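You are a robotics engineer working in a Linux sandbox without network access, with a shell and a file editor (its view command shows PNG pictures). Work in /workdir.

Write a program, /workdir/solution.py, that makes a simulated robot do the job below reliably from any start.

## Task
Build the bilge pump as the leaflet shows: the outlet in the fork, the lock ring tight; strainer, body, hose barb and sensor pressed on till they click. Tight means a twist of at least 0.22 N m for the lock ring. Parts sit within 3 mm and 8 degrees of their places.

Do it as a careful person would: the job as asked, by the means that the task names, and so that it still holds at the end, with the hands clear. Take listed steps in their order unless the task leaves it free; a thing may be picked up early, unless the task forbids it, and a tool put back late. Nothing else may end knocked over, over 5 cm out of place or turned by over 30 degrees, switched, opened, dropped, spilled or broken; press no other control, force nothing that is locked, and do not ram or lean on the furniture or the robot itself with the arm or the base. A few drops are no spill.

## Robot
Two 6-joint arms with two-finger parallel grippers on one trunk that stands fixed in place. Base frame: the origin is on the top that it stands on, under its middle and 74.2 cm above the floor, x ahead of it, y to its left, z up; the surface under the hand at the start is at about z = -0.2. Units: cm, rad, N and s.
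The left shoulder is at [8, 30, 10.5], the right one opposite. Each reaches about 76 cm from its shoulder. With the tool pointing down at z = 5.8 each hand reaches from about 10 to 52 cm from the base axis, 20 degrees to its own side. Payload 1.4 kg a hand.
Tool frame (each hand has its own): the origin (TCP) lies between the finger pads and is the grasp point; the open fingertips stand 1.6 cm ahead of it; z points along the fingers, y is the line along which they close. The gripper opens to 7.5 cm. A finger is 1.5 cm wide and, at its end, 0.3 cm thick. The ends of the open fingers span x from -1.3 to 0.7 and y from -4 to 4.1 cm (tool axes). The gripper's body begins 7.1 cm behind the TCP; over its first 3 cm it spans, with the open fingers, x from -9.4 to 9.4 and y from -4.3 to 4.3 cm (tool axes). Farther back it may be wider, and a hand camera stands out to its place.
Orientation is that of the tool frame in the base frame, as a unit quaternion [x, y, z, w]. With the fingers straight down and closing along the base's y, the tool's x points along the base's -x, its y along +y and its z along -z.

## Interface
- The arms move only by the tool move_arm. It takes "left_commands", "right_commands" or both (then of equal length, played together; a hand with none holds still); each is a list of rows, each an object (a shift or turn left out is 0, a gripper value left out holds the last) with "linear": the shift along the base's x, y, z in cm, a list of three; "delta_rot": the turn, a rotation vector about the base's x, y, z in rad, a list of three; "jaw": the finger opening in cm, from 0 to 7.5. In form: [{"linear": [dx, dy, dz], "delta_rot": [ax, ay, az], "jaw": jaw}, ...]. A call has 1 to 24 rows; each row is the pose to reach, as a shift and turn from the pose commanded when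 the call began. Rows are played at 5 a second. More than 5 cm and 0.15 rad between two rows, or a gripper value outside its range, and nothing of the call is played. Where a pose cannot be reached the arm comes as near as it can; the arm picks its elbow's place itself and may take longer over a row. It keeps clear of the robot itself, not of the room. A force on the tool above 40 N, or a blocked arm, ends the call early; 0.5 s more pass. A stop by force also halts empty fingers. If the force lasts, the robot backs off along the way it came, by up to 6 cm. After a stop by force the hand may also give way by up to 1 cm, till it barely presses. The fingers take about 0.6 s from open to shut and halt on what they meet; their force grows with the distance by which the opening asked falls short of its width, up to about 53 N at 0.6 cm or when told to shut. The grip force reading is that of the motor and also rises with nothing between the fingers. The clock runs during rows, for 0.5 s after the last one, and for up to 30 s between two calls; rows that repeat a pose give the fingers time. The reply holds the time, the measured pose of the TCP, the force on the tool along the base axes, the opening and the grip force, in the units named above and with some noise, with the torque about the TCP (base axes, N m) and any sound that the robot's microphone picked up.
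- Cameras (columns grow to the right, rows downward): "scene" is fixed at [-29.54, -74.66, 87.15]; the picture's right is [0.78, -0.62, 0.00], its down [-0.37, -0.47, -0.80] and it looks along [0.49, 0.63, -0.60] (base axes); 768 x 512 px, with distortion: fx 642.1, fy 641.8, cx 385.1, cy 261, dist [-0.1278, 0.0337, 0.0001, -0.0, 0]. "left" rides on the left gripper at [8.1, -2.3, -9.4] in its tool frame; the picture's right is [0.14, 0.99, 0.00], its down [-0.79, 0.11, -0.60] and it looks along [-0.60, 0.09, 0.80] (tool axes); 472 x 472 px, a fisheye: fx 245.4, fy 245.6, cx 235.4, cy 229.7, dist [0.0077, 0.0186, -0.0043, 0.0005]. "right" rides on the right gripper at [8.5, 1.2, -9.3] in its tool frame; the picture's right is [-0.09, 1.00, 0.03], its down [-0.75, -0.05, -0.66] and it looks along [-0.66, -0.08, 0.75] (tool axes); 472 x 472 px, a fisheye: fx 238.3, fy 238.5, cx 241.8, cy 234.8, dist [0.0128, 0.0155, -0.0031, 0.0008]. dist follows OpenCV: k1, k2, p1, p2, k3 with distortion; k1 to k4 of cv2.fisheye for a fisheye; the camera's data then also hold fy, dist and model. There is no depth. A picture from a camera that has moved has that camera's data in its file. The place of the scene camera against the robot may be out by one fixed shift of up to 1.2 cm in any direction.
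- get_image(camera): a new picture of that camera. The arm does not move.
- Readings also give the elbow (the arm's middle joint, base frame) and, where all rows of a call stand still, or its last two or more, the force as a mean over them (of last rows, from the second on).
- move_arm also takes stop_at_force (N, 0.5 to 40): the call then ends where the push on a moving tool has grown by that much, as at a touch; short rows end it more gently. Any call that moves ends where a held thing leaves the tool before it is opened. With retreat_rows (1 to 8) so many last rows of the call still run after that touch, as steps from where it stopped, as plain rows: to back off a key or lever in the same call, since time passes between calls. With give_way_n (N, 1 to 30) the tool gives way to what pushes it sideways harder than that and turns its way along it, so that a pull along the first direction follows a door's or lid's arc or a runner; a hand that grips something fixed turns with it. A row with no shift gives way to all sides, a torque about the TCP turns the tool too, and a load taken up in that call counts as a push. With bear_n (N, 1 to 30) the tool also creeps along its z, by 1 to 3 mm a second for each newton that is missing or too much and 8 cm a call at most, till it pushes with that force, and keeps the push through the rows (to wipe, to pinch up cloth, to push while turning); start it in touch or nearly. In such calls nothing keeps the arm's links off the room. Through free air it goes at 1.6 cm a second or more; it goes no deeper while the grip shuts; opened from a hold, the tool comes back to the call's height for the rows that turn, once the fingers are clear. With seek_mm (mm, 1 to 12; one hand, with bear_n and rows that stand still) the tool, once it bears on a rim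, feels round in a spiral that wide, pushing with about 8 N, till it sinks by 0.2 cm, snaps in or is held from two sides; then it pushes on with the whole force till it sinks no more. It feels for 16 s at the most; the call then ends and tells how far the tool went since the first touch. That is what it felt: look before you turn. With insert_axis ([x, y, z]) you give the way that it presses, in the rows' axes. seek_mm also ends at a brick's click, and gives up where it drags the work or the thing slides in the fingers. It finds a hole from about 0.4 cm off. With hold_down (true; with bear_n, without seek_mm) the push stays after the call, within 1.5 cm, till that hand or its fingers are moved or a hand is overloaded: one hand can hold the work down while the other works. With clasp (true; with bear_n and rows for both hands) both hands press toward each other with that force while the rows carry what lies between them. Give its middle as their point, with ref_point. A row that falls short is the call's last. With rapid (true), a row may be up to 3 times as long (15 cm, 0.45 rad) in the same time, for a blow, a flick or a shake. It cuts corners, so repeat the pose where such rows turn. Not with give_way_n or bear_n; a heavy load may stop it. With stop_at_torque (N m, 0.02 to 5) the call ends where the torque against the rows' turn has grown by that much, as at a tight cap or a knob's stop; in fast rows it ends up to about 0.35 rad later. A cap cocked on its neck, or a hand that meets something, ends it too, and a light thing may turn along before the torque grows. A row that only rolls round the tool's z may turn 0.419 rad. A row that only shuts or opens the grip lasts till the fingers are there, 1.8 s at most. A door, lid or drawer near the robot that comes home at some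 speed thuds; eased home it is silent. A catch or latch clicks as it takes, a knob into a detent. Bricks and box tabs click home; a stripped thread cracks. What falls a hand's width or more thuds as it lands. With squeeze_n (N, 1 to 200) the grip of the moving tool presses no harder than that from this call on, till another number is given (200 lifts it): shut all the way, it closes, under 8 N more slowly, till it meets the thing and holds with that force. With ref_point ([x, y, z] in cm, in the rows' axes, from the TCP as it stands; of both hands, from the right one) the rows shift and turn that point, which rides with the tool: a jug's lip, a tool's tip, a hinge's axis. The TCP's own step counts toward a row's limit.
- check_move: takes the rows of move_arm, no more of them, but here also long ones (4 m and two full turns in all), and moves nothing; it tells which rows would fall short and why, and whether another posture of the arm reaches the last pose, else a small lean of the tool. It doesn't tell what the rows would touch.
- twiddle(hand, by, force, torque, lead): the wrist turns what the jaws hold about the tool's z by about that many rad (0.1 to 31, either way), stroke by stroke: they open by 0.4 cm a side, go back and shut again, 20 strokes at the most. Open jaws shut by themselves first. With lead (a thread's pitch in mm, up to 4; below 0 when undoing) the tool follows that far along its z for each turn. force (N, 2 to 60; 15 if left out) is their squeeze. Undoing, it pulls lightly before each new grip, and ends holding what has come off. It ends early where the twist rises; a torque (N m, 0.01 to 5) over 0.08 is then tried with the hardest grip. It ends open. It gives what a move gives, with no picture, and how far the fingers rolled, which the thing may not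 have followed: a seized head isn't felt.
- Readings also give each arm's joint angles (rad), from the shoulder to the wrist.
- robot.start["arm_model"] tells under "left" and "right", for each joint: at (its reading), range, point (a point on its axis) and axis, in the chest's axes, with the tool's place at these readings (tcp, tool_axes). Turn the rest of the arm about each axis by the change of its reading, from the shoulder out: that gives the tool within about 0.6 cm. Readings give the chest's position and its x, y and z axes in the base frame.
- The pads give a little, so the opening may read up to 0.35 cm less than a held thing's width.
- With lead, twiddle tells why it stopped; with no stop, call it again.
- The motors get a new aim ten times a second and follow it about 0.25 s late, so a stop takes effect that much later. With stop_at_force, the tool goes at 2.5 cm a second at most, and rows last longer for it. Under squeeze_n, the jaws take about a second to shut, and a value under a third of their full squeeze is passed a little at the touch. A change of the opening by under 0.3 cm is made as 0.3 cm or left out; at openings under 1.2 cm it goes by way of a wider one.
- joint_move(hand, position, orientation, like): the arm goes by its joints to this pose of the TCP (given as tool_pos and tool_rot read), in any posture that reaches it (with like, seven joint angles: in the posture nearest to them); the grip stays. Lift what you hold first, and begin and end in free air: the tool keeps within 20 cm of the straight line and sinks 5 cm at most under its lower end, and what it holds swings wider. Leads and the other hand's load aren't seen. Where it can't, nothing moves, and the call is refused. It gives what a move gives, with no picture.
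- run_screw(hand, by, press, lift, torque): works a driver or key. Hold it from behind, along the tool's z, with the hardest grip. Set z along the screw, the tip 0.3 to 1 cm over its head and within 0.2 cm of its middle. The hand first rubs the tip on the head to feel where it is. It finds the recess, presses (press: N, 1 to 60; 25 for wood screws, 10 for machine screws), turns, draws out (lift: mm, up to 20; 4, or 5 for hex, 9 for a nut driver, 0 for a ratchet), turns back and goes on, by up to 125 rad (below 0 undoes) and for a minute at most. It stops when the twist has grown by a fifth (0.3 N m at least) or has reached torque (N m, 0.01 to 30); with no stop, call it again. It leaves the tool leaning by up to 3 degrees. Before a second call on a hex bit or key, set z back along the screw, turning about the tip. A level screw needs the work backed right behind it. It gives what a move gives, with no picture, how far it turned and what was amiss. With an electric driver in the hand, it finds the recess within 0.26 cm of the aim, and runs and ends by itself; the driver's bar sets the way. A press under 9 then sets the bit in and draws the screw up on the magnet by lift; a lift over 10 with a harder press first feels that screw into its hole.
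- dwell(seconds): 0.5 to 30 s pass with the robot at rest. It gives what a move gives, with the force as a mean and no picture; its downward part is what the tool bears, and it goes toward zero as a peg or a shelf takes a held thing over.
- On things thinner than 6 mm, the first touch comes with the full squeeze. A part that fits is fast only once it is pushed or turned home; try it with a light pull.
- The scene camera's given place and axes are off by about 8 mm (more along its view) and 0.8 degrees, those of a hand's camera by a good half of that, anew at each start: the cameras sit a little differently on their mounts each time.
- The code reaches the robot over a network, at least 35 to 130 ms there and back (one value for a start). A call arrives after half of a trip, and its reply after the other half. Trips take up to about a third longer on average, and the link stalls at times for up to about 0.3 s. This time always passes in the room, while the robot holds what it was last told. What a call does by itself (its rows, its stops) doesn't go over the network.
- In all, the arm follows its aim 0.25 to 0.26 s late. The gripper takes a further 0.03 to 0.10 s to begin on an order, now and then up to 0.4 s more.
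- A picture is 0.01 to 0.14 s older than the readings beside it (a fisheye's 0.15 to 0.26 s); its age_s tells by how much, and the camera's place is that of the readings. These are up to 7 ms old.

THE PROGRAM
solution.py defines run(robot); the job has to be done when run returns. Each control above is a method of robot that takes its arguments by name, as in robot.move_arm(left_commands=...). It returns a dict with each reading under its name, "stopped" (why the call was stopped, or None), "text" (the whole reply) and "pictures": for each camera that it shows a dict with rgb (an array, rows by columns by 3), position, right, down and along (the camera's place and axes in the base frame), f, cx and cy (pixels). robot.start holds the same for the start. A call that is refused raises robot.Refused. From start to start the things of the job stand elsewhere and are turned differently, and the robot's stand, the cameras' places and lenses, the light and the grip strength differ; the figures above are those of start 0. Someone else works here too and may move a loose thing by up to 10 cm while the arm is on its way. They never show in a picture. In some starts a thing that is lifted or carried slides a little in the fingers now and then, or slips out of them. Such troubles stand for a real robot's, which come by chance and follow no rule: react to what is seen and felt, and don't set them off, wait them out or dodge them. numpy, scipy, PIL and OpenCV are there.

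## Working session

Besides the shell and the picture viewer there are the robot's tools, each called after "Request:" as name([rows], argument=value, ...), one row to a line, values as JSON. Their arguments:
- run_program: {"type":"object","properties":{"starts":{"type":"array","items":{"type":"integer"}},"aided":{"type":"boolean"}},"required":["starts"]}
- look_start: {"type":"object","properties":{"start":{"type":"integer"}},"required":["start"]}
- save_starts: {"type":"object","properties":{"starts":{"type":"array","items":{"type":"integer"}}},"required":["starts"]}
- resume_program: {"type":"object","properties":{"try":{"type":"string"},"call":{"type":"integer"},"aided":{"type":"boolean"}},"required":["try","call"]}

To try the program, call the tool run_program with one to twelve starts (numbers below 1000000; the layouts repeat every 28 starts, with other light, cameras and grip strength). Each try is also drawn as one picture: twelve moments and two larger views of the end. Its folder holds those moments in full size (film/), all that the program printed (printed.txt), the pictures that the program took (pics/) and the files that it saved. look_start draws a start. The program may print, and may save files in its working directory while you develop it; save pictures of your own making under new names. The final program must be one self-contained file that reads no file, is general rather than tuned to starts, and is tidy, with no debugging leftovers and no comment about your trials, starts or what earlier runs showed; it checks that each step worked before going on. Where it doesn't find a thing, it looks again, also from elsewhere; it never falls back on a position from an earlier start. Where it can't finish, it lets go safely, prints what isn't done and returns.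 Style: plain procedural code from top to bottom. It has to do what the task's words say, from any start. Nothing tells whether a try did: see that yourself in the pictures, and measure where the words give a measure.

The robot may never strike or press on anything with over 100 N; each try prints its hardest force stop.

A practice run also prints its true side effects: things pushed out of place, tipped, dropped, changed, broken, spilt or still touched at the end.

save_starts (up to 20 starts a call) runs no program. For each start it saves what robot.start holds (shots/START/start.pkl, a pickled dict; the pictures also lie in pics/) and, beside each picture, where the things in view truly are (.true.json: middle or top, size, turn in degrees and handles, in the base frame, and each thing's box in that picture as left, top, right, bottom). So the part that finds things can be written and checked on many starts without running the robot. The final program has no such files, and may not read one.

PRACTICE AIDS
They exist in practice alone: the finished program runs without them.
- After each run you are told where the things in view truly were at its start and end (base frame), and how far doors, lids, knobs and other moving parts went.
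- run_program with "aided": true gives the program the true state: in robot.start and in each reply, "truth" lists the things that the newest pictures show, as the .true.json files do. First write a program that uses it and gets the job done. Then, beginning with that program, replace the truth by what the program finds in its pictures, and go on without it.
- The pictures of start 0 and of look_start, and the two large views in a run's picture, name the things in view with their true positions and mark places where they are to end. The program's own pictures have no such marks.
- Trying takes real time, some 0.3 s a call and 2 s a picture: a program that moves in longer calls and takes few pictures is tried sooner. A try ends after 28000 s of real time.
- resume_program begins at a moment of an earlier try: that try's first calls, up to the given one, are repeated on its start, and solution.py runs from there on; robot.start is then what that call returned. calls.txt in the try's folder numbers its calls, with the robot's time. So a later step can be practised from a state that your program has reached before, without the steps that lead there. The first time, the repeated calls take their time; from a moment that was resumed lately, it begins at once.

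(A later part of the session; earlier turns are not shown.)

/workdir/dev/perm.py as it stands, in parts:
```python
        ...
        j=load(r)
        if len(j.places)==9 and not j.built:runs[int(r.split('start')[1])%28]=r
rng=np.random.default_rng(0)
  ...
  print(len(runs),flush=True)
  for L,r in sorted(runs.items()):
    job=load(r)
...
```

Request:
run_program(starts=[221,222,223,224,225,226,227,228,229,230,231,232])

```text
start 221: the program ran to its end; ended at 682 s after 546 calls; force stops 0; side effects: none; picture: runs/040_start221/film.png
truly, at the start (base frame, cm): impeller middle [26.6, -25.3, 1.0], turned -28.0 degrees; seal ring middle [18.8, -1.6, 0.1], turned 30.0 degrees; motor cartridge middle [18.3, -21.1, 2.9], turned 143.0 degrees; non-return insert middle [41.6, -10.1, 0.9], turned 28.0 degrees; strainer base middle [40.5, -3.7, 1.0], turned 53.0 degrees; pump body middle [37.9, 11.5, 2.7], turned -105.0 degrees; lock ring middle [38.9, -27.4, 0.8], turned 80.0 degrees; hose barb middle [26.5, -33.3, 1.2], turned 109.0 degrees; water level sensor middle [30.1, 22.6, 1.5], turned -20.0 degrees; red plug middle [30.8, -43.4, 0.6], turned -70.0 degrees; leaflet middle [62.9, -6.2, 13.8], turned -91.0 degrees; red lead middle [17.7, -52.3, 0.1]; red plug middle [25.3, -59.8, 0.6], turned -90.0 degrees; blue plug middle [32.8, -63.6, 0.6], turned -46.0 degrees
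truly, at the end (base frame, cm): motor cartridge middle [31.4, -1.8, 8.3], turned -179.0 degrees; strainer base middle [31.3, -1.8, 1.6], turned 78.0 degrees; pump body middle [31.2, -3.8, 4.0], turned -94.0 degrees; lock ring middle [31.3, -1.8, 6.9], turned -11.0 degrees; hose barb middle [31.0, -7.1, 6.9], turned -8.0 degrees; water level sensor middle [30.6, -13.8, 2.1], turned -93.0 degrees; red plug middle [30.8, -43.4, 0.6], turned -70.0 degrees; red lead middle [17.7, -52.3, 0.1]; red plug middle [25.3, -59.8, 0.6], turned -90.0 degrees; blue plug middle [32.8, -63.6, 0.6], turned -46.0 degrees
The pump is built.

start 222: the program ran to its end; ended at 687 s after 518 calls; force stops 0; side effects: none; picture: runs/040_start222/film.png
truly, at the start (base frame, cm): impeller middle [20.7, 17.8, 1.1], turned -52.0 degrees; seal ring middle [48.4, 5.5, 0.1], turned 143.0 degrees; motor cartridge middle [27.2, -7.6, 3.0], turned -130.0 degrees; non-return insert middle [43.7, -4.2, 1.0], turned -163.0 degrees; strainer base middle [40.9, -19.3, 1.1], turned -89.0 degrees; pump body middle [39.6, 16.7, 2.8], turned 134.0 degrees; lock ring middle [28.8, 17.2, 0.8], turned -24.0 degrees; hose barb middle [33.5, -26.2, 1.3], turned -53.0 degrees; water level sensor middle [42.0, -9.6, 1.6], turned -173.0 degrees; red plug middle [33.2, -39.3, 0.7], turned -96.0 degrees; red lead middle [22.6, -45.2, 0.1]; red plug middle [33.3, -52.5, 0.7], turned -88.0 degrees; blue plug middle [35.8, -62.9, 0.6], turned -89.0 degrees; leaflet middle [67.7, 1.9, 12.7], turned -91.0 degrees
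truly, at the end (base frame, cm): motor cartridge middle [34.5, 5.7, 8.5], turned -116.0 degrees; strainer base middle [34.6, 5.7, 1.7], turned -44.0 degrees; pump body middle [34.5, 3.7, 4.2], turned -91.0 degrees; lock ring middle [34.6, 5.7, 7.1], turned -108.0 degrees; hose barb middle [34.5, 0.2, 7.2], turned 100.0 degrees; water level sensor middle [34.5, -6.5, 2.2], turned 90.0 degrees; red lead middle [22.6, -45.2, 0.1]; red plug middle [33.3, -52.5, 0.7], turned -88.0 degrees; red plug middle [33.2, -39.3, 0.7], turned -96.0 degrees; blue plug middle [35.8, -62.9, 0.6], turned -89.0 degrees
The hose barb: stopped in row 6 (left hand): the held thing left the tool; the commanded pose is now the measured one
The pump is built.

start 223: the program ran to its end; ended at 622 s after 492 calls; force stops 0; side effects: none; picture: runs/040_start223/film.png
truly, at the start (base frame, cm): impeller middle [19.4, 3.7, 1.2], turned -40.0 degrees; seal ring middle [29.9, 28.0, 0.2], turned -70.0 degrees; motor cartridge middle [15.2, -23.7, 3.2], turned 44.0 degrees; non-return insert middle [40.0, 0.9, 1.1], turned 113.0 degrees; strainer base middle [43.1, 30.6, 1.2], turned 142.0 degrees; pump body middle [15.8, 42.8, 3.0], turned -153.0 degrees; lock ring middle [19.3, 23.3, 0.9], turned 51.0 degrees; hose barb middle [43.3, -14.7, 1.4], turned -54.0 degrees; water level sensor middle [41.7, 7.7, 1.7], turned 8.0 degrees; red plug middle [39.3, -23.9, 0.7], turned -77.0 degrees; red lead middle [25.0, -32.3, 0.2]; blue plug middle [39.5, -44.7, 0.7], turned -29.0 degrees; red plug middle [30.0, -44.0, 0.7], turned -94.0 degrees; leaflet middle [63.9, 11.7, 13.5], turned -87.0 degrees
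truly, at the end (base frame, cm): motor cartridge middle [30.8, 15.5, 8.9], turned -15.0 degrees; strainer base middle [30.8, 15.5, 1.9], turned 82.0 degrees; pump body middle [30.9, 13.4, 4.4], turned -88.0 degrees; lock ring middle [30.8, 15.5, 7.4], turned -26.0 degrees; hose barb middle [31.0, 9.8, 7.5], turned 58.0 degrees; water level sensor middle [31.5, 2.8, 2.4], turned 93.0 degrees; red plug middle [30.0, -44.0, 0.7], turned -94.0 degrees; red lead middle [25.0, -32.3, 0.2]; blue plug middle [39.5, -44.7, 0.7], turned -29.0 degrees; red plug middle [39.3, -23.9, 0.7], turned -77.0 degrees
The sensor: it is no longer where it was
The pump is built.

start 224: the program ran to its end; ended at 629 s after 478 calls; force stops 0; side effects: none; picture: runs/040_start224/film.png
truly, at the start (base frame, cm): impeller middle [19.5, 14.2, 1.0], turned 77.0 degrees; seal ring middle [29.8, 26.7, 0.1], turned 150.0 degrees; motor cartridge middle [22.8, -1.3, 2.9], turned -131.0 degrees; strainer base middle [41.6, 6.8, 1.0], turned -159.0 degrees; pump body middle [43.1, 16.0, 2.7], turned -157.0 degrees; lock ring middle [34.4, -4.9, 0.8], turned -129.0 degrees; hose barb middle [41.1, -1.5, 1.2], turned -86.0 degrees; water level sensor middle [18.1, -13.6, 1.5], turned 69.0 degrees; red plug middle [36.3, -27.3, 0.6], turned -114.0 degrees; red plug middle [37.1, -33.2, 0.6], turned -84.0 degrees; red lead middle [26.4, -29.2, 0.1]; blue plug middle [39.9, -48.7, 0.6], turned -111.0 degrees; leaflet middle [63.6, 11.4, 13.5], turned -88.0 degrees
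truly, at the end (base frame, cm): motor cartridge middle [30.7, 17.3, 8.3], turned -100.0 degrees; strainer base middle [30.7, 17.3, 1.6], turned 174.0 degrees; pump body middle [30.8, 15.3, 4.0], turned -87.0 degrees; lock ring middle [30.7, 17.3, 6.9], turned 84.0 degrees; hose barb middle [31.0, 11.9, 6.9], turned -12.0 degrees; water level sensor middle [31.6, 5.3, 2.1], turned 94.0 degrees; blue plug middle [39.9, -48.7, 0.6], turned -111.0 degrees; red lead middle [26.4, -29.2, 0.1]; red plug middle [37.1, -33.2, 0.6], turned -84.0 degrees; red plug middle [36.3, -27.3, 0.6], turned -114.0 degrees
The pump is built.

start 225: the program ran to its end; ended at 768 s after 590 calls; force stops 0; side effects: none; picture: runs/040_start225/film.png
truly, at the start (base frame, cm): impeller middle [18.8, 18.7, 0.8], turned -162.0 degrees; seal ring middle [45.7, -5.0, -0.2], turned 97.0 degrees; motor cartridge middle [15.3, 11.7, 2.7], turned 146.0 degrees; non-return insert middle [43.6, 10.3, 0.7], turned -164.0 degrees; strainer base middle [10.1, -13.2, 0.8], turned 144.0 degrees; pump body middle [40.2, 24.6, 2.5], turned 105.0 degrees; lock ring middle [22.4, 2.5, 0.5], turned -47.0 degrees; hose barb middle [26.7, -17.7, 1.0], turned 165.0 degrees; water level sensor middle [28.6, 16.7, 1.3], turned -144.0 degrees; red plug middle [31.2, -37.8, 0.3], turned -141.0 degrees; red plug middle [35.6, -44.3, 0.3], turned -101.0 degrees; red lead middle [24.2, -37.8, -0.2]; blue plug middle [34.8, -58.2, 0.3], turned -95.0 degrees; leaflet middle [63.6, 3.2, 13.4], turned -82.0 degrees
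truly, at the end (base frame, cm): motor cartridge middle [30.8, 6.0, 8.4], turned 165.0 degrees; strainer base middle [30.8, 5.9, 1.4], turned 179.0 degrees; pump body middle [31.0, 3.8, 4.0], turned -84.0 degrees; lock ring middle [30.8, 5.9, 7.0], turned 90.0 degrees; hose barb middle [31.3, 0.3, 7.0], turned -17.0 degrees; water level sensor middle [32.1, -6.6, 1.9], turned -84.0 degrees; red lead middle [24.2, -37.8, -0.2]; red plug middle [35.6, -44.3, 0.3], turned -101.0 degrees; red plug middle [31.2, -37.8, 0.3], turned -141.0 degrees; blue plug middle [34.8, -58.2, 0.3], turned -95.0 degrees
The sensor: stopped in row 5 (left hand): the held thing left the tool; the commanded pose is now the measured one
The sensor: stopped in row 3 (right hand): the held thing left the tool; the commanded pose is now the measured one
The pump is built.

start 226: the program ran to its end; ended at 618 s after 483 calls; force stops 0; side effects: none; picture: runs/040_start226/film.png
truly, at the start (base frame, cm): impeller middle [34.7, 29.0, 0.5], turned -162.0 degrees; seal ring middle [35.2, -18.3, -0.4], turned -49.0 degrees; motor cartridge middle [23.1, -26.7, 2.4], turned 56.0 degrees; non-return insert middle [41.5, -19.8, 0.5], turned -44.0 degrees; strainer base middle [42.5, 18.5, 0.5], turned 168.0 degrees; pump body middle [18.2, -5.7, 2.2], turned 61.0 degrees; lock ring middle [24.1, 22.7, 0.3], turned -25.0 degrees; hose barb middle [49.1, -27.4, 0.7], turned -62.0 degrees; water level sensor middle [46.4, -6.9, 1.0], turned -100.0 degrees; red plug middle [35.9, -38.1, 0.1], turned -125.0 degrees; red lead middle [24.5, -42.4, -0.4]; red plug middle [32.5, -54.0, 0.1], turned -116.0 degrees; blue plug middle [33.0, -56.2, 0.1], turned -92.0 degrees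; leaflet middle [65.4, 5.0, 13.0], turned -87.0 degrees
truly, at the end (base frame, cm): motor cartridge middle [34.0, 2.8, 7.8], turned 114.0 degrees; non-return insert middle [34.0, -2.6, 5.7], turned -44.0 degrees; strainer base middle [34.1, 2.8, 1.1], turned 107.0 degrees; pump body middle [34.1, 0.8, 3.6], turned -90.0 degrees; lock ring middle [34.1, 2.8, 6.4], turned -126.0 degrees; hose barb middle [34.0, -2.6, 6.5], turned -1.0 degrees; red lead middle [24.5, -42.4, -0.4]; red plug middle [32.5, -54.0, 0.1], turned -116.0 degrees; blue plug middle [33.0, -56.2, 0.1], turned -92.0 degrees; red plug middle [35.9, -38.1, 0.1], turned -125.0 degrees
The pump is built.

start 227: the program ran to its end; ended at 682 s after 536 calls; force stops 0; side effects: none; picture: runs/040_start227/film.png
truly, at the start (base frame, cm): impeller middle [43.8, 18.6, 1.0], turned 23.0 degrees; seal ring middle [18.3, 6.0, 0.1], turned -169.0 degrees; motor cartridge middle [22.6, -29.7, 2.9], turned 64.0 degrees; non-return insert middle [45.8, -5.8, 0.9], turned -128.0 degrees; strainer base middle [46.2, 3.9, 1.0], turned -89.0 degrees; pump body middle [35.2, 22.8, 2.7], turned -136.0 degrees; lock ring middle [19.4, 15.8, 0.7], turned -2.0 degrees; hose barb middle [31.2, -16.1, 1.2], turned 2.0 degrees; water level sensor middle [40.8, -20.1, 1.5], turned -63.0 degrees; red plug middle [33.2, -36.9, 0.6], turned -95.0 degrees; red lead middle [23.5, -44.9, 0.1]; red plug middle [34.1, -56.8, 0.6], turned -120.0 degrees; blue plug middle [27.3, -56.4, 0.5], turned -101.0 degrees; leaflet middle [66.3, -3.4, 12.4], turned -90.0 degrees
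truly, at the end (base frame, cm): motor cartridge middle [33.9, 3.0, 8.3], turned 135.0 degrees; strainer base middle [33.9, 3.1, 1.6], turned -119.0 degrees; pump body middle [33.8, 1.0, 4.1], turned -93.0 degrees; lock ring middle [33.9, 3.1, 7.0], turned 110.0 degrees; hose barb middle [33.6, -2.4, 7.0], turned 6.0 degrees; water level sensor middle [33.4, -9.1, 2.1], turned -92.0 degrees; red lead middle [23.5, -44.9, 0.1]; blue plug middle [27.3, -56.4, 0.5], turned -101.0 degrees; red plug middle [34.1, -56.8, 0.6], turned -120.0 degrees; red plug middle [33.2, -36.9, 0.6], turned -95.0 degrees
The body: it has slid in the fingers
The pump is built.

start 228: the program ran to its end; ended at 644 s after 500 calls; force stops 0; side effects: none; picture: runs/040_start228/film.png
truly, at the start (base frame, cm): impeller middle [23.4, 10.0, 1.1], turned -59.0 degrees; seal ring middle [50.2, -3.8, 0.1], turned 0.0 degrees; motor cartridge middle [24.8, -28.3, 2.9], turned 22.0 degrees; non-return insert middle [15.7, -10.8, 1.0], turned -151.0 degrees; strainer base middle [47.3, -14.2, 1.1], turned -97.0 degrees; pump body middle [33.0, -26.5, 2.7], turned -178.0 degrees; lock ring middle [34.6, 7.0, 0.8], turned -106.0 degrees; hose barb middle [47.4, -29.9, 1.2], turned 42.0 degrees; water level sensor middle [20.0, -16.6, 1.5], turned 163.0 degrees; red plug middle [30.3, -48.6, 0.6], turned -106.0 degrees; leaflet middle [66.1, -10.0, 12.1], turned -97.0 degrees; red lead middle [18.6, -52.5, 0.1]
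truly, at the end (base frame, cm): motor cartridge middle [35.5, -4.2, 8.3], turned 83.0 degrees; non-return insert middle [34.9, -9.6, 6.2], turned 159.0 degrees; strainer base middle [35.5, -4.2, 1.6], turned -59.0 degrees; pump body middle [35.3, -6.2, 4.0], turned -97.0 degrees; lock ring middle [35.5, -4.2, 6.9], turned -140.0 degrees; hose barb middle [34.8, -9.5, 6.9], turned 61.0 degrees; water level sensor middle [34.2, -16.1, 2.1], turned 84.0 degrees; red plug middle [30.3, -48.6, 0.6], turned -106.0 degrees; red lead middle [18.6, -52.5, 0.1]; red plug middle [27.4, -61.5, 0.6], turned -102.0 degrees; blue plug middle [25.9, -70.5, 0.6], turned -68.0 degrees
The body: it is no longer where it was
The pump is built.

start 229: the program ran to its end; ended at 768 s after 575 calls; force stops 0; side effects: none; picture: runs/040_start229/film.png
truly, at the start (base frame, cm): impeller middle [48.4, 3.7, 0.8], turned -24.0 degrees; seal ring middle [46.9, 31.4, -0.1], turned 95.0 degrees; motor cartridge middle [21.5, 12.2, 2.6], turned 16.0 degrees; non-return insert middle [37.3, -4.1, 0.7], turned 18.0 degrees; strainer base middle [45.3, -12.6, 0.8], turned 104.0 degrees; pump body middle [35.0, 28.0, 2.4], turned 31.0 degrees; lock ring middle [7.5, 8.8, 0.5], turned -67.0 degrees; hose barb middle [26.8, -11.5, 1.0], turned 169.0 degrees; water level sensor middle [21.0, 35.0, 1.3], turned 141.0 degrees; red plug middle [41.8, -25.4, 0.4], turned -52.0 degrees; red plug middle [40.8, -36.1, 0.4], turned -25.0 degrees; red lead middle [33.4, -37.1, -0.1]; blue plug middle [40.9, -53.1, 0.4], turned -127.0 degrees; leaflet middle [65.7, 10.4, 13.1], turned -84.0 degrees
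truly, at the end (base frame, cm): motor cartridge middle [32.6, 14.5, 7.8], turned 33.0 degrees; strainer base middle [32.6, 14.4, 1.4], turned 152.0 degrees; pump body middle [32.7, 12.5, 3.7], turned -87.0 degrees; lock ring middle [32.6, 14.4, 6.5], turned 37.0 degrees; hose barb middle [32.9, 9.2, 6.5], turned -14.0 degrees; water level sensor middle [33.4, 2.8, 1.9], turned 94.0 degrees; red lead middle [33.4, -37.1, -0.1]; blue plug middle [40.9, -53.1, 0.4], turned -127.0 degrees; red plug middle [40.8, -36.1, 0.4], turned -25.0 degrees; red plug middle [41.8, -25.4, 0.4], turned -52.0 degrees
The pump is built.

start 230: the program ran to its end; ended at 628 s after 484 calls; force stops 0; side effects: none; picture: runs/040_start230/film.png
truly, at the start (base frame, cm): impeller middle [14.1, -18.1, 0.4], turned 88.0 degrees; seal ring middle [25.5, 15.4, -0.6], turned 128.0 degrees; motor cartridge middle [37.3, -4.8, 2.3], turned -54.0 degrees; non-return insert middle [32.5, -23.3, 0.3], turned 154.0 degrees; strainer base middle [9.1, 7.3, 0.4], turned 26.0 degrees; pump body middle [31.5, 6.1, 2.1], turned -84.0 degrees; lock ring middle [39.0, 17.1, 0.1], turned -41.0 degrees; hose barb middle [36.3, -14.7, 0.7], turned 143.0 degrees; water level sensor middle [19.7, 4.1, 0.9], turned -98.0 degrees; red plug middle [34.1, -46.7, -0.1], turned -120.0 degrees; red lead middle [26.1, -48.5, -0.6]; red plug middle [38.4, -54.2, -0.1], turned -98.0 degrees; leaflet middle [62.4, -7.6, 13.4], turned -90.0 degrees; blue plug middle [33.7, -65.3, -0.1], turned -76.0 degrees
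truly, at the end (base frame, cm): motor cartridge middle [30.5, 0.0, 8.0], turned -41.0 degrees; strainer base middle [30.4, 0.0, 1.0], turned 71.0 degrees; pump body middle [30.4, -2.1, 3.6], turned -89.0 degrees; lock ring middle [30.4, 0.0, 6.6], turned -100.0 degrees; hose barb middle [30.5, -5.6, 6.6], turned 52.0 degrees; water level sensor middle [30.7, -12.5, 1.5], turned -88.0 degrees; red lead middle [26.1, -48.5, -0.6]; red plug middle [34.1, -46.7, -0.1], turned -120.0 degrees; red plug middle [38.4, -54.2, -0.1], turned -98.0 degrees; blue plug middle [33.7, -65.3, -0.1], turned -76.0 degrees
The pump is built.

start 231: the program ran to its end; ended at 620 s after 487 calls; force stops 0; side effects: none; picture: runs/040_start231/film.png
truly, at the start (base frame, cm): impeller middle [25.6, 7.6, 0.8], turned -157.0 degrees; seal ring middle [47.6, -13.2, -0.2], turned -148.0 degrees; motor cartridge middle [27.4, -21.0, 2.7], turned 47.0 degrees; non-return insert middle [41.8, 10.0, 0.7], turned 34.0 degrees; strainer base middle [32.7, 29.6, 0.8], turned -152.0 degrees; pump body middle [16.0, 3.8, 2.5], turned -166.0 degrees; lock ring middle [50.7, -3.9, 0.5], turned -65.0 degrees; hose barb middle [28.4, -30.2, 0.9], turned -169.0 degrees; water level sensor middle [23.0, -13.5, 1.3], turned 35.0 degrees; red plug middle [32.1, -37.4, 0.3], turned -79.0 degrees; red plug middle [33.5, -42.9, 0.3], turned -52.0 degrees; red lead middle [23.3, -44.4, -0.3]; blue plug middle [33.9, -55.4, 0.2], turned -27.0 degrees; leaflet middle [65.6, 4.8, 13.2], turned -86.0 degrees
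truly, at the end (base frame, cm): motor cartridge middle [32.4, 8.1, 8.4], turned 79.0 degrees; non-return insert middle [32.7, 2.4, 6.2], turned 3.0 degrees; strainer base middle [32.4, 8.2, 1.4], turned 137.0 degrees; pump body middle [32.5, 6.0, 4.0], turned -87.0 degrees; lock ring middle [32.4, 8.2, 7.0], turned -144.0 degrees; hose barb middle [32.7, 2.5, 7.0], turned 133.0 degrees; water level sensor middle [33.3, -4.6, 1.9], turned -86.0 degrees; red lead middle [23.3, -44.4, -0.3]; red plug middle [33.5, -42.9, 0.3], turned -52.0 degrees; blue plug middle [33.9, -55.4, 0.2], turned -27.0 degrees; red plug middle [32.1, -37.4, 0.3], turned -79.0 degrees
The pump is built.

start 232: the program ran to its end; ended at 696 s after 560 calls; force stops 0; side effects: none; picture: runs/040_start232/film.png
truly, at the start (base frame, cm): impeller middle [49.7, 14.3, 0.9], turned -24.0 degrees; seal ring middle [23.1, -1.6, -0.1], turned -97.0 degrees; motor cartridge middle [21.1, 8.1, 2.7], turned -99.0 degrees; non-return insert middle [26.9, -13.9, 0.8], turned -140.0 degrees; strainer base middle [42.1, -21.2, 0.9], turned -126.0 degrees; pump body middle [42.9, 30.2, 2.5], turned 91.0 degrees; lock ring middle [26.4, 32.9, 0.6], turned 93.0 degrees; hose barb middle [43.3, 8.1, 1.0], turned 165.0 degrees; water level sensor middle [26.5, -27.3, 1.3], turned 81.0 degrees; red plug middle [31.9, -35.5, 0.4], turned -86.0 degrees; red plug middle [30.6, -41.1, 0.4], turned -37.0 degrees; blue plug middle [33.6, -49.9, 0.4], turned -115.0 degrees; red lead middle [22.0, -42.2, -0.1]; leaflet middle [66.6, 3.8, 13.8], turned -94.0 degrees
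truly, at the end (base frame, cm): motor cartridge middle [36.4, 10.5, 8.0], turned -77.0 degrees; strainer base middle [36.3, 10.5, 1.4], turned -89.0 degrees; pump body middle [36.1, 8.6, 3.8], turned -97.0 degrees; lock ring middle [36.3, 10.5, 6.7], turned -164.0 degrees; hose barb middle [35.6, 5.3, 6.7], turned -176.0 degrees; water level sensor middle [34.9, -1.3, 1.9], turned 83.0 degrees; red lead middle [22.0, -42.2, -0.1]; red plug middle [30.6, -41.1, 0.4], turned -37.0 degrees; blue plug middle [33.6, -49.9, 0.4], turned -115.0 degrees; red plug middle [31.9, -35.5, 0.4], turned -86.0 degrees
The pump is built.
```

```bash
cd /workdir; wc -l tmp/perm.txt; pgrep -f perm.py; python3 - <<'EOF'
import collections
R=[l.split() for l in open('/workdir/tmp/perm.txt') if len(l.split())==8]
import numpy as np
c=np.array([float(r[7]) for r in R]);print(len(c),[(t,int((c>t).sum())) for t in (2,4,6,10,15,50)])
S=collections.defaultdict(list)
for r in R:
    if float(r[7])>4:S[(r[0],r[2],r[5],r[6])].append(r[3][:5]+':'+r[7])
for k,v in S.items():print(*k,'|',*v)
EOF
```

```text
90 tmp/perm.txt
81 [(2, 0), (4, 0), (6, 0), (10, 0), (15, 0), (50, 0)]
```

```bash
cd /workdir && tail -8 tmp/perm.txt; sed -n '/^def map_clutter/,$p' src/60_scene.py; grep -n "^GRID\|^CELL\|^MARGINS" -A1 src/60_scene.py
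```

```text
Traceback (most recent call last):
  File "/workdir/dev/perm.py", line 26, in <module>
    g=grasps(j,name,j.places[name],height_maps(j,name))
                                   ~~~~~~~~~~~^^^^^^^^
  File "/workdir/src/60_scene.py", line 233, in height_maps
    heights = job.clutter + np.float32(job.estimate[2])
              ~~~~~~~~~~~~^~~~~~~~~~~~~~~~~~~~~~~~~~~~~
TypeError: unsupported operand type(s) for +: 'NoneType' and 'float'
def map_clutter(job, views):
    """Maps the bare table, and the heights of what stands on it beside the pump's parts."""
    sums = np.zeros((3,) + GRID.shape[:2], np.float32)
    for view in views:
        known = placed(robot_solids(job) + surroundings(job, None), inv(camera_pose(view, job.estimate)))
        mask = uncovered(view, known, 4)
        for total, image in zip(sums, (255, view.paints[NONE], view.paints[WHITE])):
            total += np.prod(on_grid(job, view, image * mask, 0), 0)
    seen = sums[0] > 0.05
    bare = seen & (sums[1] > 0.35 * sums[0])
    taken = np.uint8(seen & ~bare)
    job.bare = cv2.morphologyEx(np.uint8(bare), cv2.MORPH_CLOSE, np.ones((25, 25))) > taken
    bulky = cv2.morphologyEx(taken, cv2.MORPH_OPEN, np.ones((11, 11)))
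    bulky = cv2.morphologyEx(bulky, cv2.MORPH_CLOSE, np.ones((15, 15)))
    card = cv2.blur(sums[2] * bulky, (51, 51)) > 0.5 * cv2.blur(sums[0] * bulky, (51, 51))
    leaning = bulky * np.minimum(0.5 + 2 * CELL * cv2.distanceTransform(bulky, cv2.DIST_L2, 3), 12)
    boxes = 11 * cv2.dilate(bulky * ~card, np.ones((7, 7)))
    job.clutter = np.max([1.2 * taken, leaning, boxes], 0).astype(np.float32)


def height_maps(job, name):
    """The heights of all but this part, widened by each of the MARGINS."""
    heights = job.clutter + np.float32(job.estimate[2])
    eye = np.array([30, 0, 3000.0])
    rays = unit(GRID.reshape(-1, 3) - eye)
    tops = eye[2] + rays[:, 2] * cast(robot_solids(job) + surroundings(job, name), eye, rays)[0]
    tops[tops > job.estimate[2]] = np.maximum(tops[tops > job.estimate[2]], job.estimate[2] + 0.9)
    heights = np.maximum(heights, tops.reshape(heights.shape))
    return np.array([cv2.dilate(heights, cv2.getStructuringElement(cv2.MORPH_ELLIPSE, (2 * round(m / CELL) + 1,) * 2))
                     for m in MARGINS])


def cells(points):
    return tuple(np.clip(np.rint((points[:, :2] - GRID[0, 0, :2]) / CELL), 0, np.array(GRID.shape[:2]) - 1).astype(int).T)


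6:CELL, MARGINS = 0.4, (0, 0.4, 0.8, 1.6)
7:GRID = np.stack(np.meshgrid(np.arange(-10, 75, CELL), np.arange(-65, 80, CELL), [0.0], indexing="ij"), -1)[:, :, 0]
8-
```

```bash
cd /workdir && sed -i 's/if len(j.places)==9 and not j.built:/if len(j.places)==9 and not j.built and j.clutter is not None:/; s/if sys.argv\[1:\]==\[.all.\]:/if sys.argv[1:2]==["all"]:/; s/for L,r in sorted(runs.items()):/for L,r in sorted(runs.items())[int(sys.argv[2])::2]:/' dev/perm.py
cat > dev/perm2.py <<'EOF'
import collections,glob,numpy as np
R=[l.split() for f in glob.glob('/workdir/tmp/perm[01].txt') for l in open(f) if len(l.split())==8]
c=np.array([float(r[7]) for r in R]);print(len(c),[(t,int((c>t).sum())) for t in (2,4,6,10,15,50)])
S=collections.defaultdict(list)
for r in R:
    if float(r[7])>4:S[(int(r[0]),r[2],r[5],r[6])].append(r[3][:5]+':'+r[7])
for k,v in sorted(S.items()):print(*k,'|',*v)
EOF
export OMP_NUM_THREADS=1; python3 dev/perm.py all 0 > tmp/perm0.txt 2>&1 & python3 dev/perm.py all 1 > tmp/perm1.txt 2>&1; wait; python3 dev/perm2.py
```

```text
2268 [(2, 17), (4, 7), (6, 4), (10, 2), (15, 1), (50, 1)]
12 seal_ring 14.2 29.4 | cartr:4.01 lock_:4.64 inser:12.26 hose_:8.88 senso:99
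19 seal_ring 14.5 23.4 | hose_:6.03
27 cartridge 14.7 -23.6 | senso:4.13
```

Request:
run_program(starts=[233,234,235,236,237,238,239,240,241,242,243,244])

```text
start 233: the program ran to its end; ended at 621 s after 480 calls; force stops 0; side effects: none; picture: runs/041_start233/film.png
truly, at the start (base frame, cm): seal ring middle [51.3, 8.8, -0.6], turned 40.0 degrees; motor cartridge middle [44.0, -20.1, 2.1], turned 55.0 degrees; non-return insert middle [44.6, -9.5, 0.2], turned -103.0 degrees; strainer base middle [26.1, 10.1, 0.3], turned 4.0 degrees; pump body middle [26.5, -0.2, 1.9], turned 101.0 degrees; lock ring middle [39.1, -9.0, 0.0], turned -10.0 degrees; hose barb middle [20.7, -8.2, 0.4], turned 27.0 degrees; water level sensor middle [44.0, 1.5, 0.8], turned -177.0 degrees; red plug middle [35.7, -33.6, -0.1], turned -84.0 degrees; red plug middle [36.9, -39.0, -0.1], turned -87.0 degrees; red lead middle [26.0, -38.3, -0.6]; blue plug middle [31.5, -50.7, -0.1], turned -120.0 degrees; leaflet middle [66.5, -2.8, 11.9], turned -87.0 degrees
truly, at the end (base frame, cm): motor cartridge middle [34.2, 12.5, 7.3], turned 96.0 degrees; strainer base middle [34.3, 12.5, 0.9], turned -58.0 degrees; pump body middle [34.2, 10.5, 3.2], turned -91.0 degrees; lock ring middle [34.3, 12.5, 6.0], turned 145.0 degrees; hose barb middle [34.2, 7.3, 6.0], turned 140.0 degrees; water level sensor middle [34.2, 0.9, 1.3], turned 90.0 degrees; red lead middle [26.0, -38.3, -0.6]; blue plug middle [31.5, -50.7, -0.1], turned -120.0 degrees; red plug middle [36.9, -39.0, -0.1], turned -87.0 degrees; red plug middle [35.7, -33.6, -0.1], turned -84.0 degrees
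The lock ring: it is no longer where it was
The lock ring: it has moved
The pump is built.

start 234: the program ran to its end; ended at 599 s after 460 calls; force stops 0; side effects: none; picture: runs/041_start234/film.png
truly, at the start (base frame, cm): impeller middle [13.8, 10.8, 1.1], turned -84.0 degrees; seal ring middle [48.1, 12.5, 0.1], turned -55.0 degrees; motor cartridge middle [16.9, -1.8, 2.9], turned 166.0 degrees; non-return insert middle [37.8, -7.8, 1.0], turned 103.0 degrees; strainer base middle [42.6, -13.5, 1.1], turned 90.0 degrees; pump body middle [37.1, 24.6, 2.7], turned -14.0 degrees; lock ring middle [27.2, 24.4, 0.8], turned -107.0 degrees; hose barb middle [37.0, -23.6, 1.2], turned 157.0 degrees; water level sensor middle [19.7, -15.0, 1.5], turned -60.0 degrees; red plug middle [38.0, -29.5, 0.6], turned -83.0 degrees; red plug middle [33.3, -41.7, 0.6], turned -126.0 degrees; red lead middle [25.5, -34.2, 0.1]; blue plug middle [34.5, -54.5, 0.6], turned -145.0 degrees; leaflet middle [64.3, 8.1, 13.5], turned -87.0 degrees
truly, at the end (base frame, cm): motor cartridge middle [31.2, 11.5, 8.3], turned -162.0 degrees; strainer base middle [31.1, 11.6, 1.6], turned 123.0 degrees; pump body middle [31.2, 9.5, 4.1], turned -87.0 degrees; lock ring middle [31.1, 11.6, 7.0], turned 166.0 degrees; hose barb middle [31.4, 6.1, 7.0], turned -2.0 degrees; water level sensor middle [31.8, -0.5, 2.1], turned -86.0 degrees; red plug middle [33.3, -41.7, 0.6], turned -126.0 degrees; blue plug middle [34.5, -54.5, 0.6], turned -145.0 degrees; red lead middle [25.5, -34.2, 0.1]; red plug middle [38.0, -29.5, 0.6], turned -83.0 degrees
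The hose barb: it has moved
The pump is built.

start 235: the program ran to its end; ended at 643 s after 526 calls; force stops 1, the hardest at 40 N; side effects: none; picture: runs/041_start235/film.png
truly, at the start (base frame, cm): impeller middle [30.1, 63.2, 1.0], turned -178.0 degrees; seal ring middle [40.8, 9.3, 0.1], turned -155.0 degrees; motor cartridge middle [21.0, 5.2, 2.8], turned -138.0 degrees; non-return insert middle [30.1, -4.8, 0.9], turned 74.0 degrees; strainer base middle [35.8, 51.8, 1.0], turned -54.0 degrees; pump body middle [12.1, 49.0, 2.6], turned -55.0 degrees; lock ring middle [21.7, 16.1, 0.7], turned -84.0 degrees; hose barb middle [20.1, 27.0, 1.2], turned 110.0 degrees; water level sensor middle [44.4, 40.7, 1.5], turned 131.0 degrees; red plug middle [34.1, -24.0, 0.6], turned -90.0 degrees; blue plug middle [32.2, -34.0, 0.6], turned -87.0 degrees; red lead middle [24.7, -16.5, 0.1]; leaflet middle [63.5, 34.1, 13.0], turned -81.0 degrees; red plug middle [36.1, -6.4, 0.6], turned -66.0 degrees
truly, at the end (base frame, cm): motor cartridge middle [33.1, 32.8, 8.0], turned -80.0 degrees; strainer base middle [33.1, 32.8, 1.6], turned -38.0 degrees; pump body middle [33.1, 30.9, 3.9], turned -89.0 degrees; lock ring middle [33.1, 32.8, 6.7], turned 142.0 degrees; hose barb middle [33.2, 27.6, 6.7], turned 33.0 degrees; water level sensor middle [33.5, 21.2, 2.1], turned 92.0 degrees; blue plug middle [32.2, -34.0, 0.6], turned -87.0 degrees; red plug middle [34.1, -24.0, 0.6], turned -90.0 degrees; red lead middle [24.7, -16.5, 0.1]; leaflet middle [63.5, 34.1, 13.0], turned -81.0 degrees
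The sensor: stopped in row 3 (left hand): the force on the tool passed its limit at 40 N (the readings are from after the stop); the commanded pose is now the measured one
The pump is built.

start 236: the program ran to its end; ended at 730 s after 515 calls; force stops 0; side effects: none; picture: runs/041_start236/film.png
truly, at the start (base frame, cm): impeller middle [14.7, 11.5, 0.4], turned -78.0 degrees; motor cartridge middle [11.6, 3.0, 2.2], turned 25.0 degrees; non-return insert middle [32.9, -17.5, 0.3], turned -89.0 degrees; strainer base middle [20.1, -9.7, 0.4], turned 84.0 degrees; pump body middle [29.2, 18.1, 2.0], turned 50.0 degrees; lock ring middle [48.9, -20.7, 0.2], turned -138.0 degrees; hose barb middle [15.0, -21.4, 0.6], turned -135.0 degrees; water level sensor middle [23.9, -19.1, 0.9], turned -135.0 degrees; red plug middle [27.3, -40.1, 0.0], turned -45.0 degrees; leaflet middle [54.1, 11.7, 13.1], turned -78.0 degrees; red plug middle [34.2, -48.3, 0.0], turned -77.0 degrees; red lead middle [21.1, -47.4, -0.5]; blue plug middle [30.6, -55.2, 0.0], turned -126.0 degrees
truly, at the end (base frame, cm): motor cartridge middle [26.2, 4.8, 7.5], turned 0.0 degrees; strainer base middle [26.2, 4.8, 1.0], turned 118.0 degrees; pump body middle [26.3, 2.8, 3.4], turned -86.0 degrees; lock ring middle [26.2, 4.8, 6.2], turned -41.0 degrees; hose barb middle [26.6, -0.4, 6.2], turned 34.0 degrees; water level sensor middle [27.2, -6.9, 1.5], turned -85.0 degrees; red lead middle [21.1, -47.4, -0.5]; red plug middle [27.3, -40.1, 0.0], turned -45.0 degrees; blue plug middle [30.6, -55.2, 0.0], turned -126.0 degrees; red plug middle [34.2, -48.3, 0.0], turned -77.0 degrees
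The pump is built.

start 237: the program ran to its end; ended at 670 s after 514 calls; force stops 0; side effects: none; picture: runs/041_start237/film.png
truly, at the start (base frame, cm): impeller middle [41.4, -24.2, 1.0], turned -147.0 degrees; motor cartridge middle [26.6, -25.1, 2.9], turned 103.0 degrees; non-return insert middle [18.7, 8.0, 0.9], turned 22.0 degrees; strainer base middle [26.0, 28.1, 1.0], turned 30.0 degrees; pump body middle [38.8, 15.7, 2.7], turned 132.0 degrees; lock ring middle [46.9, 3.7, 0.7], turned 95.0 degrees; hose barb middle [23.6, -2.5, 1.2], turned -166.0 degrees; water level sensor middle [12.1, 1.8, 1.5], turned 1.0 degrees; red plug middle [41.9, -37.6, 0.5], turned -120.0 degrees; red lead middle [31.9, -41.9, 0.0]; red plug middle [42.6, -47.4, 0.5], turned -78.0 degrees; blue plug middle [40.3, -59.3, 0.5], turned -66.0 degrees; leaflet middle [66.3, -2.1, 12.5], turned -78.0 degrees
truly, at the end (base frame, cm): motor cartridge middle [33.7, 4.4, 8.6], turned 137.0 degrees; non-return insert middle [34.1, -1.2, 6.4], turned 30.0 degrees; strainer base middle [33.6, 4.5, 1.6], turned -8.0 degrees; pump body middle [33.8, 2.4, 4.2], turned -85.0 degrees; lock ring middle [33.7, 4.5, 7.2], turned 17.0 degrees; hose barb middle [34.1, -1.1, 7.2], turned -38.0 degrees; water level sensor middle [34.9, -8.0, 2.1], turned -83.0 degrees; red lead middle [31.9, -41.9, 0.0]; red plug middle [42.6, -47.4, 0.5], turned -78.0 degrees; blue plug middle [40.3, -59.3, 0.5], turned -66.0 degrees; red plug middle [41.9, -37.6, 0.5], turned -120.0 degrees
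The hose barb: it is no longer where it was
The pump is built.

start 238: the program ran to its end; ended at 779 s after 601 calls; force stops 0; side effects: none; picture: runs/041_start238/film.png
truly, at the start (base frame, cm): impeller middle [47.3, 1.1, 0.8], turned -66.0 degrees; seal ring middle [43.3, -5.4, -0.1], turned -132.0 degrees; motor cartridge middle [21.6, -14.9, 2.6], turned 135.0 degrees; non-return insert middle [52.7, -11.8, 0.7], turned -41.0 degrees; strainer base middle [36.1, -12.0, 0.8], turned -97.0 degrees; pump body middle [48.0, 36.5, 2.4], turned 22.0 degrees; lock ring middle [46.0, 13.2, 0.6], turned -91.0 degrees; hose barb middle [25.8, 3.4, 1.0], turned -147.0 degrees; water level sensor middle [26.1, 16.7, 1.3], turned 175.0 degrees; red plug middle [34.3, -29.3, 0.4], turned -101.0 degrees; red plug middle [38.7, -38.0, 0.4], turned -84.0 degrees; red lead middle [26.0, -34.1, -0.1]; blue plug middle [34.0, -52.5, 0.4], turned -70.0 degrees; leaflet middle [68.0, 12.9, 13.4], turned -89.0 degrees
truly, at the end (base frame, cm): motor cartridge middle [35.7, 13.6, 7.9], turned 174.0 degrees; strainer base middle [35.7, 13.6, 1.4], turned -82.0 degrees; pump body middle [35.6, 11.6, 3.8], turned -92.0 degrees; lock ring middle [35.7, 13.6, 6.6], turned -172.0 degrees; hose barb middle [35.5, 8.3, 6.6], turned -17.0 degrees; water level sensor middle [35.5, 1.8, 1.9], turned -91.0 degrees; blue plug middle [34.0, -52.5, 0.4], turned -70.0 degrees; red lead middle [26.0, -34.1, -0.1]; red plug middle [38.7, -38.0, 0.4], turned -84.0 degrees; red plug middle [34.3, -29.3, 0.4], turned -101.0 degrees
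The body: stopped in row 11 (left hand): the held thing left the tool; the commanded pose is now the measured one
The cartridge: it is no longer where it was
The pump is built.

start 239: the program ran to its end; ended at 800 s after 661 calls; force stops 0; side effects: none; picture: runs/041_start239/film.png
truly, at the start (base frame, cm): impeller middle [21.5, -10.7, 0.4], turned 27.0 degrees; seal ring middle [41.3, 11.7, -0.5], turned -157.0 degrees; motor cartridge middle [44.1, -2.8, 2.2], turned -105.0 degrees; non-return insert middle [13.6, -19.9, 0.3], turned -57.0 degrees; strainer base middle [23.1, -25.1, 0.4], turned 178.0 degrees; pump body middle [39.7, 24.6, 2.1], turned -91.0 degrees; lock ring middle [30.5, -17.5, 0.1], turned -169.0 degrees; hose barb middle [42.5, -18.0, 0.6], turned -129.0 degrees; red plug middle [36.0, -38.7, 0.0], turned -141.0 degrees; red lead middle [26.2, -40.3, -0.5]; red plug middle [31.9, -54.4, 0.0], turned -161.0 degrees; blue plug middle [30.2, -59.7, -0.1], turned -73.0 degrees; leaflet middle [63.0, -2.4, 13.0], turned -94.0 degrees
truly, at the end (base frame, cm): motor cartridge middle [31.6, 2.8, 7.7], turned -91.0 degrees; strainer base middle [31.7, 2.8, 1.0], turned -108.0 degrees; pump body middle [31.6, 0.7, 3.4], turned -91.0 degrees; lock ring middle [31.7, 2.8, 6.3], turned -180.0 degrees; hose barb middle [31.6, -2.6, 6.3], turned -17.0 degrees; water level sensor middle [31.6, -9.3, 1.5], turned 90.0 degrees; red plug middle [31.9, -54.4, 0.0], turned -161.0 degrees; red lead middle [26.2, -40.3, -0.5]; blue plug middle [30.2, -59.7, -0.1], turned -73.0 degrees; red plug middle [36.0, -38.7, 0.0], turned -141.0 degrees
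The impeller: it is no longer where it was
The impeller: it has moved
The insert: it does not go in
The sensor: the arm fell short
The pump is built.

start 240: the program ran to its end; ended at 706 s after 548 calls; force stops 0; side effects: none; picture: runs/041_start240/film.png
truly, at the start (base frame, cm): impeller middle [36.9, -9.6, 0.5], turned -4.0 degrees; seal ring middle [44.3, 28.6, -0.5], turned 138.0 degrees; motor cartridge middle [12.3, -12.0, 2.3], turned 38.0 degrees; non-return insert middle [48.8, 1.5, 0.4], turned -53.0 degrees; strainer base middle [31.1, 33.5, 0.5], turned 169.0 degrees; pump body middle [14.6, 7.5, 2.1], turned 171.0 degrees; lock ring middle [47.7, 12.4, 0.2], turned 89.0 degrees; hose barb middle [30.7, -22.9, 0.6], turned -23.0 degrees; water level sensor middle [47.9, -15.9, 0.9], turned -119.0 degrees; red plug middle [35.9, -34.4, 0.0], turned -73.0 degrees; red plug middle [35.9, -39.7, 0.0], turned -44.0 degrees; blue plug middle [38.0, -45.7, 0.0], turned -75.0 degrees; red lead middle [26.5, -41.6, -0.5]; leaflet middle [67.7, 7.3, 12.3], turned -90.0 degrees
truly, at the end (base frame, cm): motor cartridge middle [34.0, 13.2, 7.8], turned 35.0 degrees; strainer base middle [34.0, 13.3, 1.1], turned 79.0 degrees; pump body middle [34.0, 11.2, 3.5], turned -91.0 degrees; lock ring middle [34.1, 13.3, 6.4], turned 45.0 degrees; hose barb middle [34.0, 7.8, 6.5], turned -4.0 degrees; water level sensor middle [34.0, 1.0, 1.5], turned -90.0 degrees; red lead middle [26.5, -41.6, -0.5]; blue plug middle [38.0, -45.7, 0.0], turned -75.0 degrees; red plug middle [35.9, -39.7, 0.0], turned -44.0 degrees; red plug middle [35.9, -34.4, 0.0], turned -73.0 degrees
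The insert: the fingers did not close on it
The pump is built.

start 241: the program ran to its end; ended at 605 s after 466 calls; force stops 0; side effects: none; picture: runs/041_start241/film.png
truly, at the start (base frame, cm): impeller middle [26.6, -1.3, 0.3], turned -133.0 degrees; seal ring middle [46.8, 2.4, -0.6], turned -94.0 degrees; motor cartridge middle [21.7, 5.6, 2.2], turned -23.0 degrees; non-return insert middle [41.7, 8.1, 0.2], turned -166.0 degrees; strainer base middle [24.3, -19.3, 0.3], turned -82.0 degrees; pump body middle [40.0, 28.1, 2.0], turned -162.0 degrees; lock ring middle [21.0, 27.9, 0.1], turned -179.0 degrees; hose barb middle [15.3, -4.0, 0.5], turned -132.0 degrees; water level sensor middle [45.8, 20.0, 0.8], turned 26.0 degrees; red plug middle [42.9, -31.2, -0.1], turned -93.0 degrees; red plug middle [39.4, -39.0, -0.1], turned -67.0 degrees; red lead middle [30.8, -36.2, -0.6]; blue plug middle [38.3, -48.0, -0.1], turned -55.0 degrees; leaflet middle [63.7, 18.8, 11.4], turned -85.0 degrees
truly, at the end (base frame, cm): motor cartridge middle [34.4, 11.8, 7.5], turned -6.0 degrees; strainer base middle [34.5, 11.8, 0.9], turned -47.0 degrees; pump body middle [34.7, 9.8, 3.3], turned -85.0 degrees; lock ring middle [34.5, 11.8, 6.2], turned -9.0 degrees; hose barb middle [35.0, 6.5, 6.2], turned -6.0 degrees; water level sensor middle [35.7, -0.1, 1.4], turned 96.0 degrees; red lead middle [30.8, -36.2, -0.6]; blue plug middle [38.3, -48.0, -0.1], turned -55.0 degrees; red plug middle [39.4, -39.0, -0.1], turned -67.0 degrees; red plug middle [42.9, -31.2, -0.1], turned -93.0 degrees
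The pump is built.

start 242: the program ran to its end; ended at 696 s after 497 calls; force stops 0; side effects: none; picture: runs/041_start242/film.png
truly, at the start (base frame, cm): impeller middle [42.7, -34.9, 0.4], turned 81.0 degrees; seal ring middle [36.4, -25.0, -0.5], turned -67.0 degrees; motor cartridge middle [36.7, 5.0, 2.2], turned -120.0 degrees; non-return insert middle [20.6, -8.0, 0.3], turned -88.0 degrees; strainer base middle [9.4, -6.9, 0.4], turned -61.0 degrees; pump body middle [32.8, 12.2, 2.0], turned 16.0 degrees; lock ring middle [17.8, -0.6, 0.2], turned -175.0 degrees; hose barb middle [39.4, -12.0, 0.6], turned -14.0 degrees; water level sensor middle [22.9, -24.5, 0.9], turned 76.0 degrees; red plug middle [33.0, -38.4, 0.0], turned -70.0 degrees; red plug middle [40.3, -52.9, 0.0], turned -59.0 degrees; red lead middle [27.2, -50.3, -0.5]; leaflet middle [56.6, 7.1, 13.5], turned -87.0 degrees; blue plug middle [31.2, -61.4, 0.0], turned -90.0 degrees
truly, at the end (base frame, cm): motor cartridge middle [28.5, 1.3, 7.4], turned -131.0 degrees; strainer base middle [28.5, 1.4, 1.0], turned -127.0 degrees; pump body middle [28.7, -0.6, 3.3], turned -85.0 degrees; lock ring middle [28.5, 1.3, 6.1], turned -101.0 degrees; hose barb middle [28.9, -3.8, 6.1], turned 23.0 degrees; water level sensor middle [29.7, -10.2, 1.5], turned 96.0 degrees; red lead middle [27.2, -50.3, -0.5]; red plug middle [33.0, -38.4, 0.0], turned -70.0 degrees; blue plug middle [31.2, -61.4, 0.0], turned -90.0 degrees; red plug middle [40.3, -52.9, 0.0], turned -59.0 degrees
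The strainer: it is no longer where it was
The pump is built.

start 243: the program ran to its end; ended at 616 s after 472 calls; force stops 0; side effects: none; picture: runs/041_start243/film.png
truly, at the start (base frame, cm): impeller middle [17.4, -5.9, 1.1], turned 27.0 degrees; seal ring middle [14.7, 22.8, 0.1], turned 25.0 degrees; motor cartridge middle [28.4, -18.3, 2.9], turned -130.0 degrees; non-return insert middle [42.3, -26.1, 1.0], turned -36.0 degrees; strainer base middle [34.2, 19.7, 1.1], turned -155.0 degrees; pump body middle [23.8, 7.6, 2.7], turned -59.0 degrees; lock ring middle [53.2, 5.7, 0.8], turned -173.0 degrees; hose barb middle [25.3, -5.4, 1.2], turned 70.0 degrees; water level sensor middle [52.0, -17.1, 1.5], turned 43.0 degrees; red plug middle [39.2, -35.6, 0.6], turned -125.0 degrees; red lead middle [26.3, -39.3, 0.1]; red plug middle [33.9, -47.6, 0.6], turned -91.0 degrees; blue plug middle [30.4, -55.1, 0.6], turned -145.0 degrees; leaflet middle [68.9, -0.7, 13.4], turned -92.0 degrees
truly, at the end (base frame, cm): motor cartridge middle [36.0, 4.6, 8.1], turned -119.0 degrees; strainer base middle [36.1, 4.6, 1.6], turned 145.0 degrees; pump body middle [36.0, 2.6, 4.0], turned -92.0 degrees; lock ring middle [36.1, 4.6, 6.8], turned -151.0 degrees; hose barb middle [35.9, -0.7, 6.9], turned 58.0 degrees; water level sensor middle [35.8, -7.2, 2.1], turned 88.0 degrees; blue plug middle [30.4, -55.1, 0.6], turned -145.0 degrees; red lead middle [26.3, -39.3, 0.1]; red plug middle [33.9, -47.6, 0.6], turned -91.0 degrees; red plug middle [39.2, -35.6, 0.6], turned -125.0 degrees
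The pump is built.

start 244: the program ran to its end; ended at 678 s after 549 calls; force stops 0; side effects: none; picture: runs/041_start244/film.png
truly, at the start (base frame, cm): impeller middle [21.0, 37.7, 1.2], turned -171.0 degrees; seal ring middle [43.8, 44.2, 0.2], turned -174.0 degrees; motor cartridge middle [25.9, 22.7, 3.1], turned -136.0 degrees; non-return insert middle [25.6, 0.5, 1.1], turned 135.0 degrees; strainer base middle [32.5, 47.3, 1.2], turned -69.0 degrees; pump body middle [41.8, 27.5, 2.9], turned 120.0 degrees; lock ring middle [40.8, 8.2, 0.9], turned 139.0 degrees; hose barb middle [32.7, -2.8, 1.4], turned -26.0 degrees; water level sensor middle [14.4, -3.2, 1.7], turned -138.0 degrees; red plug middle [34.0, -17.0, 0.7], turned -95.0 degrees; red plug middle [30.4, -29.5, 0.7], turned -114.0 degrees; red lead middle [22.0, -20.0, 0.2]; blue plug middle [24.1, -33.4, 0.7], turned -140.0 degrees; leaflet middle [63.4, 15.9, 12.5], turned -90.0 degrees
truly, at the end (base frame, cm): motor cartridge middle [35.3, 28.3, 8.6], turned -119.0 degrees; strainer base middle [35.3, 28.3, 1.8], turned -109.0 degrees; pump body middle [35.0, 26.3, 4.3], turned -98.0 degrees; lock ring middle [35.3, 28.3, 7.2], turned -16.0 degrees; hose barb middle [34.6, 22.9, 7.2], turned 13.0 degrees; water level sensor middle [33.8, 16.1, 2.3], turned -97.0 degrees; blue plug middle [24.1, -33.4, 0.7], turned -140.0 degrees; red plug middle [30.4, -29.5, 0.7], turned -114.0 degrees; red lead middle [22.0, -20.0, 0.2]; red plug middle [34.0, -17.0, 0.7], turned -95.0 degrees
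The pump is built.
```

```bash
cd /workdir
python3 dev/seat.py 040_start221:31.3,-1.8 040_start222:34.6,5.7 040_start223:30.8,15.5 040_start224:30.7,17.3 040_start225:30.8,5.9 040_start226:34.1,2.8 040_start227:33.9,3.1 040_start228:35.5,-4.2 040_start229:32.6,14.4 040_start230:30.4,0 040_start231:32.4,8.2 040_start232:36.3,10.5 && cp tmp/m.png tmp/m1.png
python3 dev/seat.py 041_start233:34.3,12.5 041_start234:31.1,11.6 041_start235:33.1,32.8 041_start236:26.2,4.8 041_start237:33.6,4.5 041_start238:35.7,13.6 041_start239:31.7,2.8 041_start240:34,13.3 041_start241:34.5,11.8 041_start242:28.5,1.4 041_start243:36.1,4.6 041_start244:35.3,28.3
python3 -c "
import cv2,numpy as np
cv2.imwrite('tmp/m.png',cv2.resize(np.hstack([cv2.imread('tmp/m1.png'),cv2.imread('tmp/m.png')]),None,fx=.7,fy=.7,interpolation=cv2.INTER_AREA))"
```

```text
(no output)
```

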